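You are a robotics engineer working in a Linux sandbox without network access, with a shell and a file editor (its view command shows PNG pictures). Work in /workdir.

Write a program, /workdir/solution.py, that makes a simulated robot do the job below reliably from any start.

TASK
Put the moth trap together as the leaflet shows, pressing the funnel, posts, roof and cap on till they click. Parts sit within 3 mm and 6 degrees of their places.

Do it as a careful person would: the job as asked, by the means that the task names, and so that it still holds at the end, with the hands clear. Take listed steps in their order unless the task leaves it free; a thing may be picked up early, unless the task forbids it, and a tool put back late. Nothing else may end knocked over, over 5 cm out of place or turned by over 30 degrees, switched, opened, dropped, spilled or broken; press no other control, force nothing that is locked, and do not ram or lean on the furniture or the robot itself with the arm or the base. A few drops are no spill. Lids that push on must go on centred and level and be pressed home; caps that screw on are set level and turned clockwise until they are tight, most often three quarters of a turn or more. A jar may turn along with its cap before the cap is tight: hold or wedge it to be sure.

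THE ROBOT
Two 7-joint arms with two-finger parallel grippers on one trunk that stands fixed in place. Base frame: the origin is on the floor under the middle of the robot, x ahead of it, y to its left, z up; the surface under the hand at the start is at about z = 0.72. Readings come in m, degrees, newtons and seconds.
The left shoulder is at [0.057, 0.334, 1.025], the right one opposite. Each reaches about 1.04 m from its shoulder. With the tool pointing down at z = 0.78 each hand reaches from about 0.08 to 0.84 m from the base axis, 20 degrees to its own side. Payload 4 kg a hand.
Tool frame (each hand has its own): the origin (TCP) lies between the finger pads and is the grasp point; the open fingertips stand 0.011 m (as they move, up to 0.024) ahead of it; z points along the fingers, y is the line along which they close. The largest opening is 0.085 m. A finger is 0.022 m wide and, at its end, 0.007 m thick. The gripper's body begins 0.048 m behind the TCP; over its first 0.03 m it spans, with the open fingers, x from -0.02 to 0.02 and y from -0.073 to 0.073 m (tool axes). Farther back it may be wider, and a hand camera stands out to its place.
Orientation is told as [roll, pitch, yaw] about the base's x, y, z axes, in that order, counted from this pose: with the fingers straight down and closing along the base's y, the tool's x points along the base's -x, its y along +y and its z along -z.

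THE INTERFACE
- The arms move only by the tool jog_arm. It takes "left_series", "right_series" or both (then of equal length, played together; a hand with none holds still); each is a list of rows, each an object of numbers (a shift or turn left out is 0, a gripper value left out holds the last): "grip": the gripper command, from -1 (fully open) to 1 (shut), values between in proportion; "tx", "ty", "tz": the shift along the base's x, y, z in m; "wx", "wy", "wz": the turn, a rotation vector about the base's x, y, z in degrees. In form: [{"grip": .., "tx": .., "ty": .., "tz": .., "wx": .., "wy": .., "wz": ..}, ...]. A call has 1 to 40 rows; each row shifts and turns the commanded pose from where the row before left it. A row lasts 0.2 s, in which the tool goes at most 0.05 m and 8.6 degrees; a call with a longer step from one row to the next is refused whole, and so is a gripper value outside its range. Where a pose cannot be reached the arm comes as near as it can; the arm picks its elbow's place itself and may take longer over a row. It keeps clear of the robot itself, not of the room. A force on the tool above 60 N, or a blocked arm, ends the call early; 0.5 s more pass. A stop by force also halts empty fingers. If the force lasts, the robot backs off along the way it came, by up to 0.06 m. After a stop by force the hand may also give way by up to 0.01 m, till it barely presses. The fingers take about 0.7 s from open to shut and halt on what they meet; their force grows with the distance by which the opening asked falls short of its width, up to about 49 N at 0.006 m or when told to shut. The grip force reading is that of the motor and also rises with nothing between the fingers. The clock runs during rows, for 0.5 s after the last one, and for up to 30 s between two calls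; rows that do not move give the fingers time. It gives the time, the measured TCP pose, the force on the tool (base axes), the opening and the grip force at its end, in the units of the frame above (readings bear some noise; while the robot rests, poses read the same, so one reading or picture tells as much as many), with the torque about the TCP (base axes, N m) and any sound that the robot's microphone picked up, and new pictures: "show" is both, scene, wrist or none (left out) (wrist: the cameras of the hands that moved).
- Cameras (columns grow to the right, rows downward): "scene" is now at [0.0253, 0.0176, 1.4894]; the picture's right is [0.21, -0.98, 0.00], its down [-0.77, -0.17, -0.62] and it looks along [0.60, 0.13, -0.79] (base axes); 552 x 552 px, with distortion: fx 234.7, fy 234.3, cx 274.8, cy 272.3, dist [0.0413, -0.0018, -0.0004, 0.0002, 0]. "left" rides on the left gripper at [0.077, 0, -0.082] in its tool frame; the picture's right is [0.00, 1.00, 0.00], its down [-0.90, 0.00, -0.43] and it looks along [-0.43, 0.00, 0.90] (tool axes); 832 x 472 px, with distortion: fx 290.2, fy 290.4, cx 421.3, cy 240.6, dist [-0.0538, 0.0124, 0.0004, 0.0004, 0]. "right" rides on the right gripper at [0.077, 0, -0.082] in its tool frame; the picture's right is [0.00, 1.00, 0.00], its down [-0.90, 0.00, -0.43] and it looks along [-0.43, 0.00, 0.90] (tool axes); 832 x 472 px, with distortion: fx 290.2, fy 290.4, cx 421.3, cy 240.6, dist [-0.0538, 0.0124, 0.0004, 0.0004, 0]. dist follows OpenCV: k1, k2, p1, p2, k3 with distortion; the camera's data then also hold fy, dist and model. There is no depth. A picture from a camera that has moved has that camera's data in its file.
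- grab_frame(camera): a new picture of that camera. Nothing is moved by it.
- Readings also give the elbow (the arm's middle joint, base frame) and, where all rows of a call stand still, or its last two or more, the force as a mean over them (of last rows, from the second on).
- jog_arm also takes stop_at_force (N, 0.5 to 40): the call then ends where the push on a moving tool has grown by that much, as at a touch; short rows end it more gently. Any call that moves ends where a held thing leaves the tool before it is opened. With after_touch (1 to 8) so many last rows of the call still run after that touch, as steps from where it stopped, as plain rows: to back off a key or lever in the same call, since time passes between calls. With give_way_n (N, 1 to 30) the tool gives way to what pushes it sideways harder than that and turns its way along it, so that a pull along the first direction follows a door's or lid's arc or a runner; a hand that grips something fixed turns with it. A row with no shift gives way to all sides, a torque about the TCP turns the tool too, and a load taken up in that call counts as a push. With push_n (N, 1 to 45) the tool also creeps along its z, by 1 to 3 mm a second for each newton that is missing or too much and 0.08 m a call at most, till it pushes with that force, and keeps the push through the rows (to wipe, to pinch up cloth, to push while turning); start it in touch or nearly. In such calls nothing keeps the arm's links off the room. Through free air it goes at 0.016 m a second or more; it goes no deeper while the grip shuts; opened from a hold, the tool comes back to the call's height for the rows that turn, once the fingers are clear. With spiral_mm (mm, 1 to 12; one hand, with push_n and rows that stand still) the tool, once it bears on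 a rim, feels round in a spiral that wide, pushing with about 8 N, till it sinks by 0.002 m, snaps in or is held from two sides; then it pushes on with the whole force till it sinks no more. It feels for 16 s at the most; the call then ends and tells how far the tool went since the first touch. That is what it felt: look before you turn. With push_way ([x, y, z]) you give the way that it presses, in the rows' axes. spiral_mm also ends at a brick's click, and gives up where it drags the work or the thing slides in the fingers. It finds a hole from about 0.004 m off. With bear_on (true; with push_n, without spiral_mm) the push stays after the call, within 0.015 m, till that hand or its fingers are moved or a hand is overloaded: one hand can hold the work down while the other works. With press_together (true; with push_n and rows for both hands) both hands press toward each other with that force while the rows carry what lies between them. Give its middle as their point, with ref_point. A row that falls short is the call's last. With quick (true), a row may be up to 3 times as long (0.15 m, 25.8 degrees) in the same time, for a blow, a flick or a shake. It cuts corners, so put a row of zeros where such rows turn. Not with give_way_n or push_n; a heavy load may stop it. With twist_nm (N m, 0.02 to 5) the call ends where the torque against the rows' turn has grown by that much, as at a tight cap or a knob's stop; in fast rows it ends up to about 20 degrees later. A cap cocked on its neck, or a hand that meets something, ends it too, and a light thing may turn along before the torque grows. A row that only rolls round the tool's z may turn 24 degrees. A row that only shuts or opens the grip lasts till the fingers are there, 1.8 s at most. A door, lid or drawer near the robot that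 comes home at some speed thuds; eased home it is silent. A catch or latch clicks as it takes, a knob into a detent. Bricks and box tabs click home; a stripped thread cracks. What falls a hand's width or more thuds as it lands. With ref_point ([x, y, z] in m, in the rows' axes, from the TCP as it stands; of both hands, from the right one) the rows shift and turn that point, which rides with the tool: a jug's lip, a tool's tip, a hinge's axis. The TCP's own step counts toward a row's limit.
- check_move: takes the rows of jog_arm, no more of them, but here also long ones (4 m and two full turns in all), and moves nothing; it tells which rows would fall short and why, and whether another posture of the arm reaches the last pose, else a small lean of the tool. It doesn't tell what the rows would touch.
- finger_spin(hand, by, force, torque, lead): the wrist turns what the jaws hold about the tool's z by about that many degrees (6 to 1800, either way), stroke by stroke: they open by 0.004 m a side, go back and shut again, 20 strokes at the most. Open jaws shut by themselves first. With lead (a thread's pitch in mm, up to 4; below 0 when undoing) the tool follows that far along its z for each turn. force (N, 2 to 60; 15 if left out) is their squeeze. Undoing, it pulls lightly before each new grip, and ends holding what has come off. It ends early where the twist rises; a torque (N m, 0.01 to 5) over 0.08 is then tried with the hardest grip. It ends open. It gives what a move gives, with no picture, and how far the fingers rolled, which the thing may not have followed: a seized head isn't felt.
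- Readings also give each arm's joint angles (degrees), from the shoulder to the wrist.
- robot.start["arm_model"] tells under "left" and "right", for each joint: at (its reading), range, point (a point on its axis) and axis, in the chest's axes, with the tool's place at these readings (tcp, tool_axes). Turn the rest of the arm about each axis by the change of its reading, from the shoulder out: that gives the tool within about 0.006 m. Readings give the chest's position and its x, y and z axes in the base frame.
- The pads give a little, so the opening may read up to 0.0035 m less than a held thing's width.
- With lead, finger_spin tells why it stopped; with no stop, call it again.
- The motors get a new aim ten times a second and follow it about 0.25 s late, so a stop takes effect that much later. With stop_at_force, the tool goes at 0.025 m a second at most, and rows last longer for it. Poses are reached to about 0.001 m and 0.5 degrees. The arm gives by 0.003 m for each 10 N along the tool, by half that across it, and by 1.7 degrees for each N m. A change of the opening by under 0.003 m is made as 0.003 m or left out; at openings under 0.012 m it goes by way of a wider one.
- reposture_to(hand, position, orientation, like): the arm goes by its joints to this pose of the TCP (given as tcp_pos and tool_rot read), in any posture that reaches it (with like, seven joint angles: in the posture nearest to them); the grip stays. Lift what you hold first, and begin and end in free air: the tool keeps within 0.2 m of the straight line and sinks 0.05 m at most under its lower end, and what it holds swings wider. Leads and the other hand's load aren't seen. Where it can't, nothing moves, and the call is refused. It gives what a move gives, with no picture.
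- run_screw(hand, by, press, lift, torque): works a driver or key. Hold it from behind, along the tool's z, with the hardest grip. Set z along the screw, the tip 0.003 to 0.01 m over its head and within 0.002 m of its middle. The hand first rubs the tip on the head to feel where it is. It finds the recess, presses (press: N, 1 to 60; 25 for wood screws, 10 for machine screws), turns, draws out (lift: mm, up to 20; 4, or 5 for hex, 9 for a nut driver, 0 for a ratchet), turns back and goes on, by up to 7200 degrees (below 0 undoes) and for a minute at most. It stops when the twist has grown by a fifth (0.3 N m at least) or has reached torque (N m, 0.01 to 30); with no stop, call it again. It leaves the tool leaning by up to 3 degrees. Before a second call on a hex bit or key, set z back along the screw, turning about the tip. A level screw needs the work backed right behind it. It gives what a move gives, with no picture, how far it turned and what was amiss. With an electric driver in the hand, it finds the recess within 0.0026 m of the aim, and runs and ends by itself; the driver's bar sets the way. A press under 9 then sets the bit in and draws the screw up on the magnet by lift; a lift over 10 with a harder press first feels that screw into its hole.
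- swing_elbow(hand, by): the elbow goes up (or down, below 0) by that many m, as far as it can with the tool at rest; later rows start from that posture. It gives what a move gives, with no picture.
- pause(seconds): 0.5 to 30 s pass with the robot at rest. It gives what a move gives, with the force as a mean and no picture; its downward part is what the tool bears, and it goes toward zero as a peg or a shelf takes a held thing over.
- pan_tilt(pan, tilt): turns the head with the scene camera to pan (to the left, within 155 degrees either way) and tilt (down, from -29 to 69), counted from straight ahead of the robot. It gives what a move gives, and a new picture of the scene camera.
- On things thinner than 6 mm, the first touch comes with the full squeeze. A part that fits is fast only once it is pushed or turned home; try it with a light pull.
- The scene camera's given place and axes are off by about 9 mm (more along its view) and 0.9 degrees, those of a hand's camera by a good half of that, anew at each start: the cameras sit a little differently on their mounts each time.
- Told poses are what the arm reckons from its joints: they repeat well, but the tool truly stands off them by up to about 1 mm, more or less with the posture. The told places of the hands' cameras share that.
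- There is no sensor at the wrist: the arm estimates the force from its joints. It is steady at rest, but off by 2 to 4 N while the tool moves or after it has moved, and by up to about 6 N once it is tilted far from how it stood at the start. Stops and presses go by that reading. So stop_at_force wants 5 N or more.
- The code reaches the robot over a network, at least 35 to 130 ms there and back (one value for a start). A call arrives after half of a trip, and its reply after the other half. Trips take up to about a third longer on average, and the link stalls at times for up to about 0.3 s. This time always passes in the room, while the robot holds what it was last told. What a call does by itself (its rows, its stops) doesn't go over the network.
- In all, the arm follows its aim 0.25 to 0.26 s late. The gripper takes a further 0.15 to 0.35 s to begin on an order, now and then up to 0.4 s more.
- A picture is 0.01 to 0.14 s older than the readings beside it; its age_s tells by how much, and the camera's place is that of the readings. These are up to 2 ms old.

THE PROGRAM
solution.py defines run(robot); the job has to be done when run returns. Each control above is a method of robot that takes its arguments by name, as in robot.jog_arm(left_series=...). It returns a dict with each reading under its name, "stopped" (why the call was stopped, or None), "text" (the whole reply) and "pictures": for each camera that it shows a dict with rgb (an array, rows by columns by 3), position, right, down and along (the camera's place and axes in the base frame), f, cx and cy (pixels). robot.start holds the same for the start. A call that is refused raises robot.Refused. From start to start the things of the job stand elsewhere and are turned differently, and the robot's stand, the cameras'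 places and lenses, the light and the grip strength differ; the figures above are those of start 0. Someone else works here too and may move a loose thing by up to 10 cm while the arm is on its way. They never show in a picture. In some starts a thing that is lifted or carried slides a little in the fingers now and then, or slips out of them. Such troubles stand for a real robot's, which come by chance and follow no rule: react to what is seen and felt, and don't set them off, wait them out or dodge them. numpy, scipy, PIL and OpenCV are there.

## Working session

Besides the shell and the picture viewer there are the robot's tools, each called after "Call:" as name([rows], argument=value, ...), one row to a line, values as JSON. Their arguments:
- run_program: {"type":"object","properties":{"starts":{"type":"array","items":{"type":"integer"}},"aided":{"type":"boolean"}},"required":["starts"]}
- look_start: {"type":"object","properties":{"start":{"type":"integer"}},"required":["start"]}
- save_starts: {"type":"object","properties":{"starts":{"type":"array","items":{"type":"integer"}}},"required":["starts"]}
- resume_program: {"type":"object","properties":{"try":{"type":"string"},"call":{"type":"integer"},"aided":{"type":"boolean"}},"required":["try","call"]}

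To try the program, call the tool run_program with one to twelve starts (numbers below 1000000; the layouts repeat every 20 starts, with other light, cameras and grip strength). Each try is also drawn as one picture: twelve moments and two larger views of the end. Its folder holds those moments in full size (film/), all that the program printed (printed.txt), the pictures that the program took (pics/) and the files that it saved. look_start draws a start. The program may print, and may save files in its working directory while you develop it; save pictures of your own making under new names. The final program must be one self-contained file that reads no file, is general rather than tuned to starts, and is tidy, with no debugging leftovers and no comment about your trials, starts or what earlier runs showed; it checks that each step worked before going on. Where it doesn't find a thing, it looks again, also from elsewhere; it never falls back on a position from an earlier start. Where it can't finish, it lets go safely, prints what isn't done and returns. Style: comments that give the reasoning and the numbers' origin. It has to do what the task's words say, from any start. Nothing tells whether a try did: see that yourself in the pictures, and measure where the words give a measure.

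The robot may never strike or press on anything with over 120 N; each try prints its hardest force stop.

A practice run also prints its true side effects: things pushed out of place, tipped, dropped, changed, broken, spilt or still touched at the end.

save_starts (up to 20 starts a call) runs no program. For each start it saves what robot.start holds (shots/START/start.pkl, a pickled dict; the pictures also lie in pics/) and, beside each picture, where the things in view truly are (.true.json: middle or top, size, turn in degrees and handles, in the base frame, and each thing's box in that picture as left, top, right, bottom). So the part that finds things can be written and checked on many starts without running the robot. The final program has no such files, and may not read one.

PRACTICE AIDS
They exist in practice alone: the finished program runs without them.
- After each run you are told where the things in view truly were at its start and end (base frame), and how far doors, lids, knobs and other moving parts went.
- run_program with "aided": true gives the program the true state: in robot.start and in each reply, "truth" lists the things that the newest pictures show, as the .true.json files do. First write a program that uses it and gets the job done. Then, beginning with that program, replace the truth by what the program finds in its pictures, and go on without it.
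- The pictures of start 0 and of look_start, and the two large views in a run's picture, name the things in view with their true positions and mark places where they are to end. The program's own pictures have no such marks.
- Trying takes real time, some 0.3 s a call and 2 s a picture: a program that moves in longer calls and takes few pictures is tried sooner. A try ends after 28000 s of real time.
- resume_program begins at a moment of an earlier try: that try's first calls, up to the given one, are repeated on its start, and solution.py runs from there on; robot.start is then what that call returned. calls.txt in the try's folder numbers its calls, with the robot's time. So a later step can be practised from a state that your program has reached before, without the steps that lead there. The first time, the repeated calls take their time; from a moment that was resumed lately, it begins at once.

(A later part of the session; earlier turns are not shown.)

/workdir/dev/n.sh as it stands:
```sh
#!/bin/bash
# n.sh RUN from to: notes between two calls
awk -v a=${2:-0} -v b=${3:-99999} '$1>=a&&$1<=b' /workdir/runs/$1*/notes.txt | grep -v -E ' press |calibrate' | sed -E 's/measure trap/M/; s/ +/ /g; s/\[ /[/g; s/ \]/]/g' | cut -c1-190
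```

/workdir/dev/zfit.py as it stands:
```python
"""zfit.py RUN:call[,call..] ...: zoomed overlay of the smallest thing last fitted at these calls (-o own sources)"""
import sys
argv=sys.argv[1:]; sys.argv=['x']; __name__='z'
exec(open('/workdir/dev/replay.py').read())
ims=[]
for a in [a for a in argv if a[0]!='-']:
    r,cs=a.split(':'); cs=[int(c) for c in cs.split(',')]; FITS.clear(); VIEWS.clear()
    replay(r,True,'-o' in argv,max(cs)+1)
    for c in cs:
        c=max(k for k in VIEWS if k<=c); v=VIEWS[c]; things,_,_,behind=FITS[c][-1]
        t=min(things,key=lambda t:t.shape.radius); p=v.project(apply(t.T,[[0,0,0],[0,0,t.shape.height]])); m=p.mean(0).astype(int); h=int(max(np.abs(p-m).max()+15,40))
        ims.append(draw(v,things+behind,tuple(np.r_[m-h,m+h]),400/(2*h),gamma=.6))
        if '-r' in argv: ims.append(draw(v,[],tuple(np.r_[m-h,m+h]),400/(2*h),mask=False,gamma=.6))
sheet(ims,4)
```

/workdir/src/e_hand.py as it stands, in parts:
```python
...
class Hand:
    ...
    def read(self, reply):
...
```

```bash
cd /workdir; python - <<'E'
import pickle,glob,numpy as np
for f in sorted(glob.glob('runs/0[12]*/log.pkl')):
    try: N=open(f.replace('log.pkl','notes.txt')).read().splitlines()
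    except: continue
    for k,l in enumerate(N):
        if 'slipped' in l: print(f[5:-8],l[:40],'| before:',N[k-1][:24])
E
dev/n.sh 028_start63 135 175 | grep -v "sits" | cut -c1-170; python dev/zfit.py 028_start63:144,146 -r
```

```text
016_start46 140 SETBACK post 2 it slipped out of the | before: 139 gripped 12.7 [ 0.92 
019_start52 178 SETBACK post 3 it slipped out of the | before: 177 gripped 12.9 [ 0.27 
020_start46 84 SETBACK post 1 it slipped out of the  | before: 83 gripped 12.7 [-0.17  
020_start52 43 SETBACK bucket it slipped out of the  | before: 42 gripped 4.2 [ 0.4   0
022_start78 142 SETBACK post 1 it slipped out of the | before: 141 gripped 12.7 [-0.55 
027_start66 367 SETBACK cap it slipped out of the fi | before: 366 gripped 36.4 [ 0.14 
027_start75 387 SETBACK cap it slipped out of the fi | before: 386 gripped 36.7 [-0.23 
137 follow [430.07 -298.65 757.89] [0.72 0.2 -0.22] 0.87 55
139 follow [430.18 -298.74 757.89] [0.1 -0.09 -0.] 0.97 64
142 gripped 12.8 [-0.23 -0.02 0.38]
144 M [427.54 -122.1 719.54] [0.55 0.19 -0.46] -105.38 0.87 329 held [-0.05 -0.01 -0.26] [0.17 0.02 0.] 0.7 28
146 M [427.65 -122.19 719.71] [0.18 -0.1 -0.29] -105.27 0.85 310 held [-0.21 -0.37 6.57] [-0.15 0.04 -0.01] 0.16 7
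146 SETBACK post 2 it has shifted in the fingers
156 SETBACK post 2 the bucket is not to be seen
post 1: the right arm did not get where it was sent (None)
post 1: the bucket is not to be seen
post 1: the right arm did not get where it was sent (None)
post 1: the right arm did not get where it was sent (None)
post 1: it slipped out of the fingers
Withdrawing: the right arm did not get where it was sent (None)
Not fitted: post 1, post 2, post 3, roof, lure cage, cap
end of log (95, 'jog_arm')Traceback (most recent call last):
  File "/workdir/dev/zfit.py", line 10, in <module>
    c=max(k for k in VIEWS if k<=c); v=VIEWS[c]; things,_,_,behind=FITS[c][-1]
                                                                   ~~~~^^^
KeyError: 90
```

View /workdir/pics/m.png

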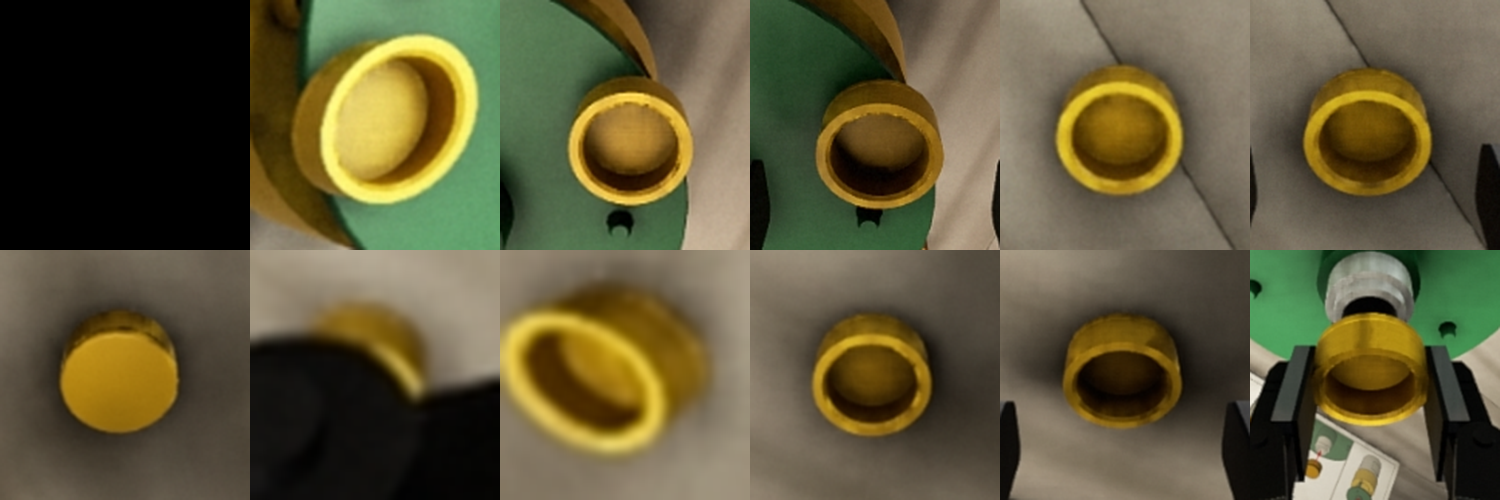

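```bash
cd /workdir && ls && wc -l src/* && cat dev/build.sh
```

```text
__pycache__
dev
pics
runs
shots
solution.py
src
start0
tab.py
tab.txt
   91 src/a_head.py
  214 src/b_shapes.py
  302 src/c_vision.py
  199 src/d_find.py
  223 src/e_hand.py
  117 src/f_plan.py
  432 src/g_job.py
 1578 total
#!/bin/bash
# build.sh [extra files]: development build; build.sh -f: final build (lines ending in '# DEV' dropped)
cd /workdir
if [ "$1" = "-f" ]; then cat src/*.py | grep -v '# DEV$' | sed -e :a -e '/^\n*$/{$d;N;ba' -e '}' > solution.py
else cat src/*.py "$@" dev/dbg.py > solution.py; fi
python -m py_compile solution.py && wc -l solution.py
```

```bash
cd /workdir && cat src/a_head.py src/b_shapes.py src/c_vision.py
```

```text
"""Put the moth trap together: bucket, funnel, three posts, roof, lure cage, cap.

Parts are found by fitting models of their round outlines to the hand cameras' pictures. Just
before a part goes in, both it and the trap are measured again, because the trap slides easily
and a part may have shifted in the fingers. Lengths are in m, angles in degrees, forces in N.
"""
import copy
import functools
import itertools
from dataclasses import dataclass, replace

import cv2
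import numpy as np
from numpy.linalg import inv, norm
from scipy.ndimage import gaussian_filter1d, label, map_coordinates
from scipy.optimize import minimize
from scipy.spatial.transform import Rotation, Slerp

TABLE = 0.72                        # height of the work top, as the task gives it
UP = np.array([0.0, 0.0, 1.0])
DOWNWARD = np.diag([-1.0, 1.0, -1.0])       # the tool's axes at roll = pitch = yaw = 0


class Setback(Exception):
    """A step did not work, but it can be begun again after a fresh look."""


class Lost(Setback):
    """The part has left the fingers."""


# ---------------------------------------------------------------------------------- poses

def pose(rotation=np.eye(3), place=(0, 0, 0)):
    T = np.eye(4)
    T[:3, :3], T[:3, 3] = rotation, place
    return T


def shift(*place):
    return pose(place=place)


def rotation(vector):
    return cv2.Rodrigues(np.radians(np.asarray(vector, float)))[0]


def turn(x=0.0, y=0.0, z=0.0):
    return pose(rotation([x, y, z]))


def rotation_vector(R):
    return Rotation.from_matrix(R).as_rotvec(degrees=True)


def apply(T, points):
    return np.asarray(points) @ T[:3, :3].T + T[:3, 3]


def unit(v):
    return v / np.maximum(norm(v, axis=-1, keepdims=True), 1e-12)


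def angle_between(a, b):
    return np.degrees(np.arccos(np.clip(unit(a) @ unit(b), -1, 1)))


def swing(a, b):
    """Rotation vector of the shortest turn from direction a to direction b."""
    axis = np.cross(a, b)
    return (unit(axis) if norm(axis) > 1e-9 else np.array([1.0, 0, 0])) * angle_between(a, b)


def heading(v):
    return np.degrees(np.arctan2(v[1], v[0]))


def wrapped(angle, period=360):
    return (angle + period / 2) % period - period / 2


def tool_pose(place, yaw, lean=(0, 0, 0)):
    return pose(rotation(lean) @ rotation([0, 0, yaw]) @ DOWNWARD, place)


def yaw_and_lean(T):
    """The inverse of tool_pose."""
    lean = swing(-UP, T[:3, 2])
    return heading((rotation(-lean) @ T[:3, :3] @ DOWNWARD)[:, 0]), lean



# ------------------------------------------------------------------------------- the parts

YELLOW, GREEN, WHITE, ORANGE, HIDDEN = range(5)


class Shape:
    """Cylinders along the z axis, and the circles that show on their faces."""

    def __init__(self, solids, circles=(), keyed=False, two_way=False, scale=0.001):
        in_metres = np.array([1] + [scale] * 5)
        # colour, x, y, radius, foot, top
        self.solids = np.reshape(solids, (-1, 6)) * in_metres
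        # colour, x, y, radius (below 0 on an underside), height, 1 if lighter within or else -1
        self.circles = np.reshape(circles, (-1, 6)) * np.r_[in_metres[:5], 1]
        self.keyed = keyed      # whether it has the three sockets or holes that give it a turn
        self.two_way = two_way  # whether it has the same outline with its ends swapped
        self.colour = int(self.solids[self.solids[:, 3].argmax(), 0])
        self.radius, self.height = self.solids[:, 3].max(), self.solids[:, 5].max()

    def joined(self, other, place):
        x, y, z = place
        return Shape(np.r_[self.solids, other.solids + [0, x, y, 0, z, z]],
                     np.r_[self.circles, other.circles + [0, x, y, 0, z, 0]], keyed=True, scale=1)

    def about(self, middle, turn):
        """The pose that has its middle at a place."""
        return pose(turn, middle) @ shift(0, 0, -self.height / 2)

    @functools.cache
    def ring_samples(self, spacing):
        """Rows of point, tangent, colour, radius and sign along all circles; rims have sign 0."""
        rims = [(*solid[:4], z, 0) for solid in self.solids for z in solid[4:]]
        return np.array([
            (x + radius * np.cos(a), y + radius * np.sin(a), z, -np.sin(a), np.cos(a), 0,
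             colour, radius, sign) for colour, x, y, radius, z, sign in [*self.circles, *rims]
            for a in np.linspace(0, 2 * np.pi, int(np.clip(6 * abs(radius), 0.04, 0.3) / spacing), False)])

    def flank_samples(self, eye, spacing):
        """The same along the lines where the cylinders' flanks turn away from the eye."""
        rows = []
        for (colour, x, y, radius, foot, top), side in itertools.product(self.solids, (1, -1)):
            away = np.hypot(eye[0] - x, eye[1] - y)
            if away > 1.2 * radius:
                a = np.arctan2(eye[1] - y, eye[0] - x) + side * np.arccos(radius / away)
                x, y = x + radius * np.cos(a), y + radius * np.sin(a)
                rows += [(x, y, z, 0, 0, 1, colour, radius, 0)
                         for z in np.arange(foot + 0.001, top, spacing)]
        return np.reshape(rows, (-1, 9))

    def distance(self, points):
        """How far the points are from the nearest cylinder; 0 within one."""
        _, x, y, radius, foot, top = self.solids.T
        px, py, pz = points.T[..., None]
        beside, beyond = np.hypot(px - x, py - y) - radius, np.maximum(foot - pz, pz - top)
        return np.hypot(np.maximum(beside, 0), np.maximum(beyond, 0)).min(-1)

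    def entry(self, eye, rays, shrink=0.0):
        """How far each ray goes until it enters each cylinder; infinity if it passes by."""
        _, x, y, radius, foot, top = self.solids.T
        off, flat, rise = eye[:2] - np.c_[x, y], rays[:, :2], rays[:, 2:] + 1e-12
        a = np.sum(flat ** 2, 1, keepdims=True) + 1e-12
        middle = -flat @ off.T / a
        square = middle ** 2 - (np.sum(off ** 2, 1) - (radius - shrink) ** 2) / a
        half = np.sqrt(np.abs(square))
        ends = (foot + shrink - eye[2]) / rise, (top - shrink - eye[2]) / rise
        near = np.maximum(middle - half, np.minimum(*ends))
        far = np.minimum(middle + half, np.maximum(*ends))
        return np.where((square > 0) & (near < far) & (far > 0), near, np.inf)


# Sizes in mm from the middle of each part's foot, as measured in close pictures of the parts.
SOCKETS = [59 * rotation([0, 0, angle])[:2, 0] for angle in (0, 120, 240)]
BUCKET = Shape([(WHITE, 0, 0, 66, 0, 96), (WHITE, 0, 0, 72, 96, 100)],
               [(WHITE, 0, 0, 72, 100, 1), (WHITE, 0, 0, 69, 100, -1)])
FUNNEL = Shape([(YELLOW, 0, 0, 76, 0, 55)] + [(YELLOW, *s, 9.3, 55, 68.3) for s in SOCKETS],
               [(YELLOW, 0, 0, 44, 55, -1)] + [(YELLOW, *s, 4.3, 67, -1) for s in SOCKETS]
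               + [(YELLOW, *s, 9, 68.3, 1) for s in SOCKETS], keyed=True)
POST = Shape([(GREEN, 0, 0, 2.8, 0, 61), (GREEN, 0, 0, 4, 2, 59), (GREEN, 0, 0, 6.5, 12.5, 48.5)],
             two_way=True)
ROOF = Shape([(GREEN, 0, 0, 81.5, 0, 6), (GREEN, 0, 0, 22, 6, 25)],
             [(GREEN, 0, 0, 21.8, 25, 1), (GREEN, 0, 0, 13.6, 24, -1)]
             + [(GREEN, *s, 4.6, 6, -1) for s in SOCKETS], keyed=True)
CAGE = Shape([(WHITE, 0, 0, 13.25, 0, 51), (WHITE, 0, 0, 17.5, 51, 66), (WHITE, 0, 0, 14, 66, 72)],
             [(WHITE, 0, 0, 10.5, 72, -1)])
CAP = Shape([(YELLOW, 0, 0, 18.5, 0, 16)], [(YELLOW, 0, 0, -14.3, 0, -1)], two_way=True)


class Thing:
    """A shape at a pose. `doubt` holds the likely errors of that pose: three shifts and three
    turns in the axes of `pivot`, or in the base's axes about the thing's middle. Without one, the
    thing rests at a known height and slope, which are off only by the arm's own error."""

    def __init__(self, shape, T=np.eye(4), doubt=None, pivot=None):
        self.shape, self.T, self.pivot = shape, T, pivot
        self.rest = (T[2, 3], T[2, 2]) if doubt is None else None
        self.doubt = np.array((0.02, 0.02, 0.0007, 0.2, 0.2, 10) if doubt is None else doubt)
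        self.propped = False                    # whether it leans on something or lies on top of it
        self.agreement = self.edges_seen = 0    # the share and number of its edges that were found

    def level(self):
        """Put a resting thing back as it rests, so that errors do not add up from fit to fit."""
        if self.rest:
            (height, rise), axis = self.rest, self.T[:3, 2]
            wanted = np.r_[unit(axis[:2]) * np.sqrt(max(1 - rise ** 2, 0)), rise]
            self.T = self.shape.about(self.middle, rotation(swing(axis, wanted)) @ self.T[:3, :3])
            self.T[2, 3] = height

    def moved(self, T):
        return Thing(self.shape, T @ self.T, None if self.rest else self.doubt,
                     None if self.pivot is None else T @ self.pivot)

    def reversed(self):
        """The same with its ends swapped."""
        other = Thing(self.shape, self.T @ shift(0, 0, self.shape.height) @ turn(x=180))
        other.propped = self.propped
        return other

    @property
    def middle(self):
        return apply(self.T, UP * self.shape.height / 2)

    @property
    def merit(self):
        return self.edges_seen * self.agreement ** 2

    @property
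    def lies(self):
        return self.T[2, 2] < 0.7

    def distance(self, points):
        return self.shape.distance(apply(inv(self.T), points))

    def entry(self, eye, rays, shrink=0.0):
        return self.shape.entry(apply(inv(self.T), eye), rays @ self.T[:3, :3], shrink)

    def columns(self):
        """Upright columns (x, y, radius, top) from the table up that hold all of it."""
        _, x, y, radius, foot, top = self.shape.solids.T
        if not self.lies:
            tops = apply(self.T, np.c_[x, y, top])
            return np.c_[tops[:, :2], radius, tops[:, 2] + radius * norm(self.T[:2, 2])]
        axis = apply(self.T, np.linspace(0, self.shape.height, 5)[:, None] * UP)
        return np.c_[axis[:, :2], np.full(5, self.shape.radius), axis[:, 2] + self.shape.radius]


def lying(shape, height, slope=0):
    """A shape on its side with its middle at that height, every 15 degrees round."""
    return [Thing(shape, turn(z=yaw) @ shape.about(UP * height, rotation([0, 90 - slope, 0])))
            for yaw in range(0, 180 if shape.two_way else 360, 15)]


def turned(frames, step):
    return [turn(z=yaw) @ frame for frame in frames for yaw in range(0, 360, step)]


@dataclass(eq=False)
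class Part:
    """How a part may be found, held and fitted."""
    name: str
    shape: Shape
    grips: list                 # frames of the places to hold: z along them, y across the jaws
    width: float                # what the jaws close on
    floor: float                # the lowest that a fingertip may go on it
    seat: tuple = (0, 0, 0)     # its foot in the finished trap, from the bucket's foot
    depth: float = 0.0          # how far above its seat it rests if it misses the opening
    face: tuple = ()            # the jaws' gap and the height at which their tips can press on it
    clicks: bool = True
    upright: Thing = None       # how it stands on the table, if not simply on its foot
    fallen: tuple = ()          # how it may lie on the table after a fall

    def held_otherwise(self):
        """For a part that has fallen awkwardly: the funnel by a boss from any side, any other from
        end to end, which needs no room between it and something tall beside it."""
        if self.shape is FUNNEL:
            return replace(self, grips=[grip @ turn(z=yaw) for grip in self.grips
                                        for yaw in (-30, -15, 15, 30)])
        middle = shift(0, 0, self.shape.height / 2) @ turn(x=90)
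        return replace(self, grips=turned([middle, middle @ turn(z=180)], 90),
                       width=self.shape.height, floor=-1)


def parts_in_order():
    """The bucket, then the other parts in the leaflet's order."""
    def all_round(height):
        return turned([shift(0, 0, height)], 15)

    def from_either_end(shape, height):
        return all_round(height) + [Thing(shape).reversed().T @ grip for grip in all_round(height)]

    # The bucket is held by its wall, which leans out by 5.7 degrees.
    wall = [shift(0, 0.0693, 0.088) @ turn(x=-5.7) @ turn(z=yaw) for yaw in (0, 180)]
    # The funnel is too wide for the jaws. A boss closed on radially bears its weight squarely.
    boss = [shift(0.059, 0, 0.062) @ turn(z=yaw) for yaw in (90, 270)]
    # The rack hides a post's lower pin and holds it 7.5 mm off the table.
    racked = Shape(np.maximum(POST.solids, [0, 0, 0, 0, 0.0125, 0]), scale=1)
    posts = [Part(f'post {k + 1}', POST, from_either_end(POST, 0.04), width=0.013, floor=0.022,
                  seat=(*socket / 1000, 0.147), depth=0.012, face=(0, 0.061),
                  upright=Thing(racked, shift(0, 0, 0.0075)),
                  fallen=lying(POST, 0.0065)) for k, socket in enumerate(SOCKETS)]
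    return [
        Part('bucket', BUCKET, turned(wall, 20), width=0.004, floor=0.07),
        Part('funnel', FUNNEL, turned(boss, 120), width=0.019, floor=0.0568,
             seat=(0, 0, 0.091), depth=0.009, face=(0.085, 0.055)),
        *posts,
        Part('roof', ROOF, all_round(0.017), width=0.044, floor=0.0085,
             seat=(0, 0, 0.1953), depth=0.0125, face=(0.028, 0.025)),
        Part('lure cage', CAGE, all_round(0.06), width=0.035, floor=0.0525,
             seat=(0, 0, 0.168), depth=0.052, face=(0.021, 0.072), clicks=False,
             fallen=lying(CAGE, 0.0163, slope=4.9)),
        Part('cap', CAP, from_either_end(CAP, 0.009), width=0.037, floor=0.002,
             seat=(0, 0, 0.234), depth=0.006, face=(0, 0.016),
             fallen=lying(CAP, 0.0185))]


# ---------------------------------------------------------------------------------- seeing

# Weights of red, green and blue. The first three mixes rise across the outline of a yellow, green
# or white part, the next three across the holes and steps on its faces. The last is brightness.
MIXES = np.float32([[0.4, 0.4, -0.8], [-1, 0.5, 0], [0, 0, 0],
                    [0.5, 0.5, -0.3], [-1, 1.5, 0], [0.3, 0.5, 0.2]])
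BRIGHTNESS = 5


def fingertip(gap):
    """How far the fingertips stand ahead of the TCP; the linkage swings them back as it opens."""
    return np.interp(gap, [0, 0.015, 0.04, 0.06, 0.085], [0.0237, 0.024, 0.0223, 0.0189, 0.0107])


class View:
    """A picture from a hand's camera, with the tool's pose at which it was taken."""

    def __init__(self, picture, hand):
        self.hand, self.tool, self.gap = hand, hand.tool, hand.gap
        self.focal = np.array([picture['f'], picture['fy']])
        self.centre, self.lens = np.array([picture['cx'], picture['cy']]), picture['dist']
        rgb = picture['rgb'].astype(np.float32)
        self.size = np.array(rgb.shape[1::-1])
        # The table fills most of any picture: making it mid grey takes out the colour cast.
        pale = (rgb.max(2) > 50) & (rgb.min(2) > 0.6 * rgb.max(2))
        rgb = cv2.GaussianBlur(rgb * (128 / np.median(rgb[pale], 0)), (0, 0), 0.6)
< truncated lines 333-337 >
...self.colours[(saturation > 0.3) & (hue > 50 - 14 * saturation) & (hue < 70)] = YELLOW
        # Glossy green mirrors the yellow and orange around it, which turns its dark flanks olive.
        self.colours[(saturation > 0.2) & (hue >= np.where(value < 60, 55, 70)) & (hue < 170)] = GREEN
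        self.colours[value < 15] = GREEN        # the only part that shade turns this dark
        self.hide_fingers()
        # The pixels that hint at a part of each colour. White has to stand out from the table.
        self.hints = [self.colours == colour for colour in (YELLOW, GREEN, WHITE)]
        self.hints[WHITE] &= cv2.morphologyEx(self.mixes[BRIGHTNESS], cv2.MORPH_TOPHAT,
                                              np.ones((45, 45))) > 30

    @property
    def camera(self):
        return self.tool @ self.hand.mount

    @property
    def eye(self):
        return self.camera[:3, 3]

    def project(self, points):
        x, y, z = apply(inv(self.camera), points).T
        x, y = x / np.maximum(z, 0.01), y / np.maximum(z, 0.01)
        k1, k2, p1, p2, _ = self.lens
        r2 = np.minimum(x * x + y * y, 9)
        radial = 1 + k1 * r2 + k2 * r2 * r2
        return np.stack([x * radial + 2 * p1 * x * y + p2 * (r2 + 2 * x * x),
                         y * radial + 2 * p2 * x * y + p1 * (r2 + 2 * y * y)],
                        -1) * self.focal + self.centre

    def rays(self, pixels):
        flat = (np.reshape(pixels, (-1, 1, 2)) - self.centre) / self.focal
        flat = cv2.undistortPoints(flat, np.eye(3), self.lens)[:, 0]
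        return unit(np.c_[flat, np.ones(len(flat))] @ self.camera[:3, :3].T)

    def at_height(self, pixel, height):
        ray = self.rays(pixel)[0]
        return self.eye + ray * (height - self.eye[2]) / ray[2]

    def hide_fingers(self):
        half, tip = self.gap / 2, fingertip(self.gap)
        # Corners of one finger's pad and links in the tool's axes, traced in the pictures.
        pad = [(0.01, half, tip), (0.01, half + 0.007, tip), (0.0065, half + 0.013, tip - 0.007),
               (0.011, half, tip - 0.038), (0.0065, half + 0.016, tip - 0.04)]
        links = [(0.0065, y, z) for y, z in ((half, tip - 0.039), (half + 0.033, tip - 0.04),
                                             (0.083, -0.052), (0.083, -0.065), (0, -0.065))]
        mask = np.zeros_like(self.colours)
        for block, side in itertools.product((pad, links), (1, -1)):
            corners = np.r_[np.multiply(block, (1, side, 1)), np.multiply(block, (-1, side, 1))]
            outline = cv2.convexHull(self.project(apply(self.tool, corners)).astype(np.int32))
            cv2.fillConvexPoly(mask, outline, 1)
        mask = cv2.dilate(mask, np.ones((5, 5), np.uint8))
        mask[:3] = mask[-3:] = mask[:, :3] = mask[:, -3:] = 1
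        self.colours[mask > 0] = HIDDEN

    def with_nothing_hidden(self):
        bare = copy.copy(self)
        bare.colours = np.zeros_like(self.colours)
        return bare

    def index(self, pixels):
        nearest = np.clip(np.rint(pixels), 0, self.size - 1).astype(int)
        return nearest[..., 1], nearest[..., 0]

    def colour_at(self, pixels):
        return self.colours[self.index(pixels)]


class Edges:
    """The edges that a thing ought to show in a view: points on them, and for each the pixel
    direction in which its mix of colours rises."""

    def __init__(self, view, thing, others=(), spacing=0.0025):
        shape, T = thing.shape, thing.T
        eye = apply(inv(T), view.eye)
        samples = np.r_[shape.ring_samples(spacing), shape.flank_samples(eye, spacing)]
        points, tangents = samples[:, :3], samples[:, 3:6]
        colours, radii, signs = samples[:, 6].astype(int), samples[:, 7], samples[:, 8]
        places = apply(T, points)
        pixels = view.project(places)
        along = view.project(apply(T, points + tangents * 1e-4)) - pixels
        normals = unit(along)[:, ::-1] * (1, -1)
        ranges = norm(points - eye, axis=1)

        # The rim or flank of a cylinder is outline only where its colour ends there.
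        own = shape.solids[:, 0] == colours[:, None]
        ahead, behind = ((np.isfinite(shape.entry(eye, view.rays(pixels + step * normals)
                                                  @ T[:3, :3])) & own).any(1) for step in (1, -1))
        outline = signs == 0
        keep = ~outline | (ahead != behind)
        # Tangents run anticlockwise, so the normals of a circle in view point into it.
        normals *= np.where(outline, 2 * ahead - 1, signs)[:, None]
        keep &= outline | (np.sign(radii) * (eye[2] - points[:, 2]) > 0.2 * ranges)
        keep &= view.colour_at(pixels) != HIDDEN
        keep &= shape.entry(eye, unit(points - eye), 0.0004).min(1) > ranges - 0.003
        for other in others:
            keep &= other.entry(view.eye, unit(places - view.eye), -0.001).min(1) > ranges
        # The bucket tapers, which cylinders cannot show: only its rim counts.
        keep &= ~(outline & (colours == WHITE) & (radii > 0.05))

        self.view = view
        self.places, self.pixels, self.normals = places[keep], pixels[keep], normals[keep]
        self.colours, self.outline = colours[keep], outline[keep]
        self.mix = self.colours + 3 * ~self.outline
        self.sizes = np.abs(radii / ranges * view.focal[0])[keep]
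        # Yellow and white may be lighter or darker than what lies behind them. The cameras blur
        # colour more than brightness, so a step of brightness either way sharpens their outline.
        self.either_way = self.outline & (self.colours != GREEN)

    def misfit(self, reach):
        """Pixels along each normal to the real edge; NaN where there is none within reach."""
        view, steps = self.view, np.arange(-reach - 2, reach + 2.1, 0.5)
        line = self.pixels[:, None] + self.normals[:, None] * steps[:, None]
        across = self.normals[:, None, ::-1] * (1, -1)
        spots = np.moveaxis([line - across, line, line + across], 3, 0)[::-1]

        def rise(mix):
            profile = map_coordinates(view.mixes, np.broadcast_arrays(mix, *spots), order=1).mean(0)
            return 2 * gaussian_filter1d(profile, 1.2, order=1, mode='nearest')

        slope = rise(self.mix[:, None]) + np.abs(rise(BRIGHTNESS)) * self.either_way[:, None]
        before, here, after = slope[:, :-2], slope[:, 1:-1], slope[:, 2:]
        nearness = 1 - 0.7 * (steps[1:-1] / np.clip(self.sizes, 2, reach)[:, None]) ** 2
        # 2.5 grey levels a pixel is above both the grain and the figure of the wood.
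        peak = (here > 2.5) & (here >= before) & (here > after) & (nearness > 0.2)
        peak &= view.colour_at(line[:, 1:-1]) != HIDDEN
        inside = view.colour_at(line[:, 1:-1] + 2.5 * self.normals[:, None])
        peak &= (inside == self.colours[:, None]) | ~self.outline[:, None]
        best = np.arange(len(line)), np.argmax(here * nearness * peak, 1)
        a, b, c = before[best], here[best], after[best]
        found = steps[1:-1][best[1]] + 0.25 * (a - c) / np.minimum(a - 2 * b + c, -1e-6)
        return np.where(peak[best], found, np.nan)

    def best_shift(self, reach):
        """Slide the edges over the picture: how well they fit at best (0 to 1), and where."""
        if len(self.pixels) < 15:
            return 0.0, np.zeros(2)
        view, steps = self.view, np.arange(-reach, reach + 1, 1 + reach // 12)
        shifts = np.stack(np.meshgrid(steps, steps), -1).reshape(-1, 2)
        some = slice(None, None, 1 + len(self.pixels) // (60 if reach > 12 else 300))
        flat = np.array([1, view.size[0]])      # from a pixel to its place in the flattened picture
        high, low = (np.rint(self.pixels[some] + k * self.normals[some]).astype(int) @ flat[:, None]
                     + shifts @ flat for k in (2, -2))

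        def rise(mix):
            start = mix * view.colours.size
            return view.mixes.take(high + start, mode='clip') - view.mixes.take(low + start, mode='clip')

        strength = rise(self.mix[some, None]) + np.abs(rise(BRIGHTNESS)) * self.either_way[some, None]
        inside, outside = view.colours.take(high, mode='clip'), view.colours.take(low, mode='clip')
        strength *= (inside == self.colours[some, None]) | ~self.outline[some, None]
        strength *= (inside != HIDDEN) & (outside != HIDDEN)
        scores = np.tanh(strength / 30).mean(0)
        return scores.max(), shifts[scores.argmax()]

    def leverage(self, frame):
        """Pixels that they move for a unit shift along, and a degree's turn about, a frame's axes."""
        pull = np.stack([np.sum((self.view.project(self.places + nudge) - self.pixels) * self.normals, 1)
                         for nudge in np.eye(3) * 1e-5], 1) * 1e5
        torque = np.radians(np.cross(self.places - frame[:3, 3], pull))
        return np.c_[pull @ frame[:3, :3], torque @ frame[:3, :3]]


class PadEdges(Edges):
    """Three straight edges of each open finger's pad, 22 by 7 mm (task), which are dark against
    the table. They tell where the camera sits relative to the TCP."""

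    def __init__(self, view):
        half, tip = view.gap / 2, fingertip(view.gap)
        # Where each edge begins and ends, its number of points, and a way that leads off the pad.
        lines = [((-0.011, half, tip - 0.004), (-0.011, half, tip - 0.034), 20, (-1, 0, 0)),
                 ((-0.008, half, tip), (0.008, half, tip), 12, (0, -1, 0)),
                 ((0.011, half + 0.002, tip), (0.011, half + 0.006, tip), 6, (0, 0, 1))]
        points, along, off = (np.concatenate([np.r_[each, each * (1, -1, 1)] for each in column])
                              for column in zip(*[(np.linspace(a, b, n), np.tile(np.subtract(b, a), (n, 1)),
                                                   np.tile(way, (n, 1))) for a, b, n, way in lines]))
        self.view, self.places = view.with_nothing_hidden(), apply(view.tool, points)
        self.pixels = view.project(self.places)
        along, off = (view.project(apply(view.tool, points + way * 1e-4)) - self.pixels
                      for way in (along, off))
        normals = unit(along)[:, ::-1] * (1, -1)
        self.normals = normals * np.sign(np.sum(normals * off, 1, keepdims=True))
        self.mix = self.colours = np.full(len(points), BRIGHTNESS)
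        self.outline = self.either_way = np.zeros(len(points), bool)
        self.sizes = np.full(len(points), 20)


def displaced(T, step, pivot):
    return pivot @ pose(rotation(step[3:]), step[:3]) @ inv(pivot) @ T


def adjust(things, views, reaches=(4, 2.5, 2), behind=(), hands=()):
    """Move the things, and the given hands' cameras on their mounts, until their edges fit the
    pictures. Each pose is drawn back to where it began as far as its doubt warrants."""
    for thing in things:
        thing.level()
    pivots = [shift(*t.middle) if t.pivot is None else t.pivot for t in things]
    # The unknowns come in sixes. A mount is off by some 5 mm and 0.5 degrees (task). The rest
    # only take up small errors: the arm's from view to view, and the way blur moves an edge.
    slot = {owner: k for k, owner in enumerate([*things, *hands, *views])}
    doubt = np.array([t.doubt for t in things] + [np.repeat([0.005, 0.5], 3)] * len(hands)
                     + [np.repeat([0.0002, 0.04], 3) * (len(views) > 1)] * len(views)
                     + [np.full(6, 0.3)])
    small, total = slice(-len(views) - 1, None), np.zeros(doubt.shape)
    for reach in reaches:
        seen = [(Edges(view, thing, [t for t in (*things, *behind) if t is not thing]), view, thing)
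                for view in views for thing in things]
        seen += [(PadEdges(view), view, None) for view in views if hands and view.gap > 0.08]
        rows, misfits, owners = [], [], []
        for edges, view, thing in seen:
            row = np.zeros((len(edges.pixels), *doubt.shape))
            if thing:
                row[:, slot[thing]] = edges.leverage(pivots[slot[thing]])
                row[:, slot[view]] = -edges.leverage(view.camera)
            if hands:
                row[:, slot[view.hand]] = -edges.leverage(view.camera)
            row[:, -1] = np.eye(6)[edges.mix]
            row *= doubt
            misfits.append(edges.misfit(reach) - np.sum((row * total)[:, small], (1, 2)))
            rows.append(row.reshape(len(row), doubt.size))
            owners.append(np.full(len(row), slot[thing or view.hand]))
        rows, misfits, owners = map(np.concatenate, (rows, misfits, owners))
        J, e = rows[np.isfinite(misfits)], misfits[np.isfinite(misfits)]
        step = np.zeros(doubt.size)
        for tolerance in np.geomspace(2 * reach, reach / 4, 8):
            # Stray edges lose their weight. Neighbours err alike, so each counts as true to 0.7 px.
            weighted = J.T / (1 + ((e - J @ step) / tolerance) ** 2) / 0.7 ** 2
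            step = np.linalg.solve(weighted @ J + np.eye(doubt.size), weighted @ e - total.ravel())
        fits = np.abs(np.nan_to_num(misfits - rows @ step, nan=9)) < 1
        total += step.reshape(-1, 6)
        step = step.reshape(-1, 6) * doubt
        for k, thing in enumerate(things):
            thing.T = displaced(thing.T, step[k], pivots[k])
        for hand in hands:
            hand.mount = displaced(hand.mount, step[slot[hand]], hand.mount)
        for owner in (*things, *hands):
            owner.edges_seen = fits[owners == slot[owner]].sum()
            owner.agreement = owner.edges_seen / max(np.sum(owners == slot[owner]), 1)


def slid(view, thing, reach, others=()):
    """The thing's best score within `reach` pixels, and the thing moved level to that place."""
    edges = Edges(view, thing, others, spacing=0.004)
    score, offset = edges.best_shift(reach)
    if score == 0:
        return score, thing
    place = edges.places.mean(0)
    return score, thing.moved(shift(*view.at_height(view.project(place) + offset, place[2]) - place))


SLIDE, TURN = np.eye(6)[[2, 5]]     # unit steps along and about a pivot's z axis


def searched(thing, views, step, amounts, others=()):
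    """The pose that explains most edges, of those that many steps from the thing's own."""
    def evidence(amount):
        trial = Thing(thing.shape, displaced(thing.T, step * amount, pivot))
        total = sum(edges.best_shift(1)[0] * len(edges.pixels)
                    for edges in (Edges(view, trial, others) for view in views))
        return total + 2 * (amount == 0)        # it stays as it is unless that is clearly worse

    pivot = thing.T if thing.pivot is None else thing.pivot
    return displaced(thing.T, step * max(amounts, key=evidence), pivot)


def refit(thing, views, others=()):
    """Fit a thing that is about in its place. The turn of one with sockets has to be searched for,
    because its rim fits in any turn and the sockets are small."""
    adjust([thing], views, (5, 3), others)
    if thing.shape.keyed:
        thing.T = searched(thing, views, TURN, np.arange(-60, 60, 1.5), others)
    adjust([thing], views, behind=others)
```

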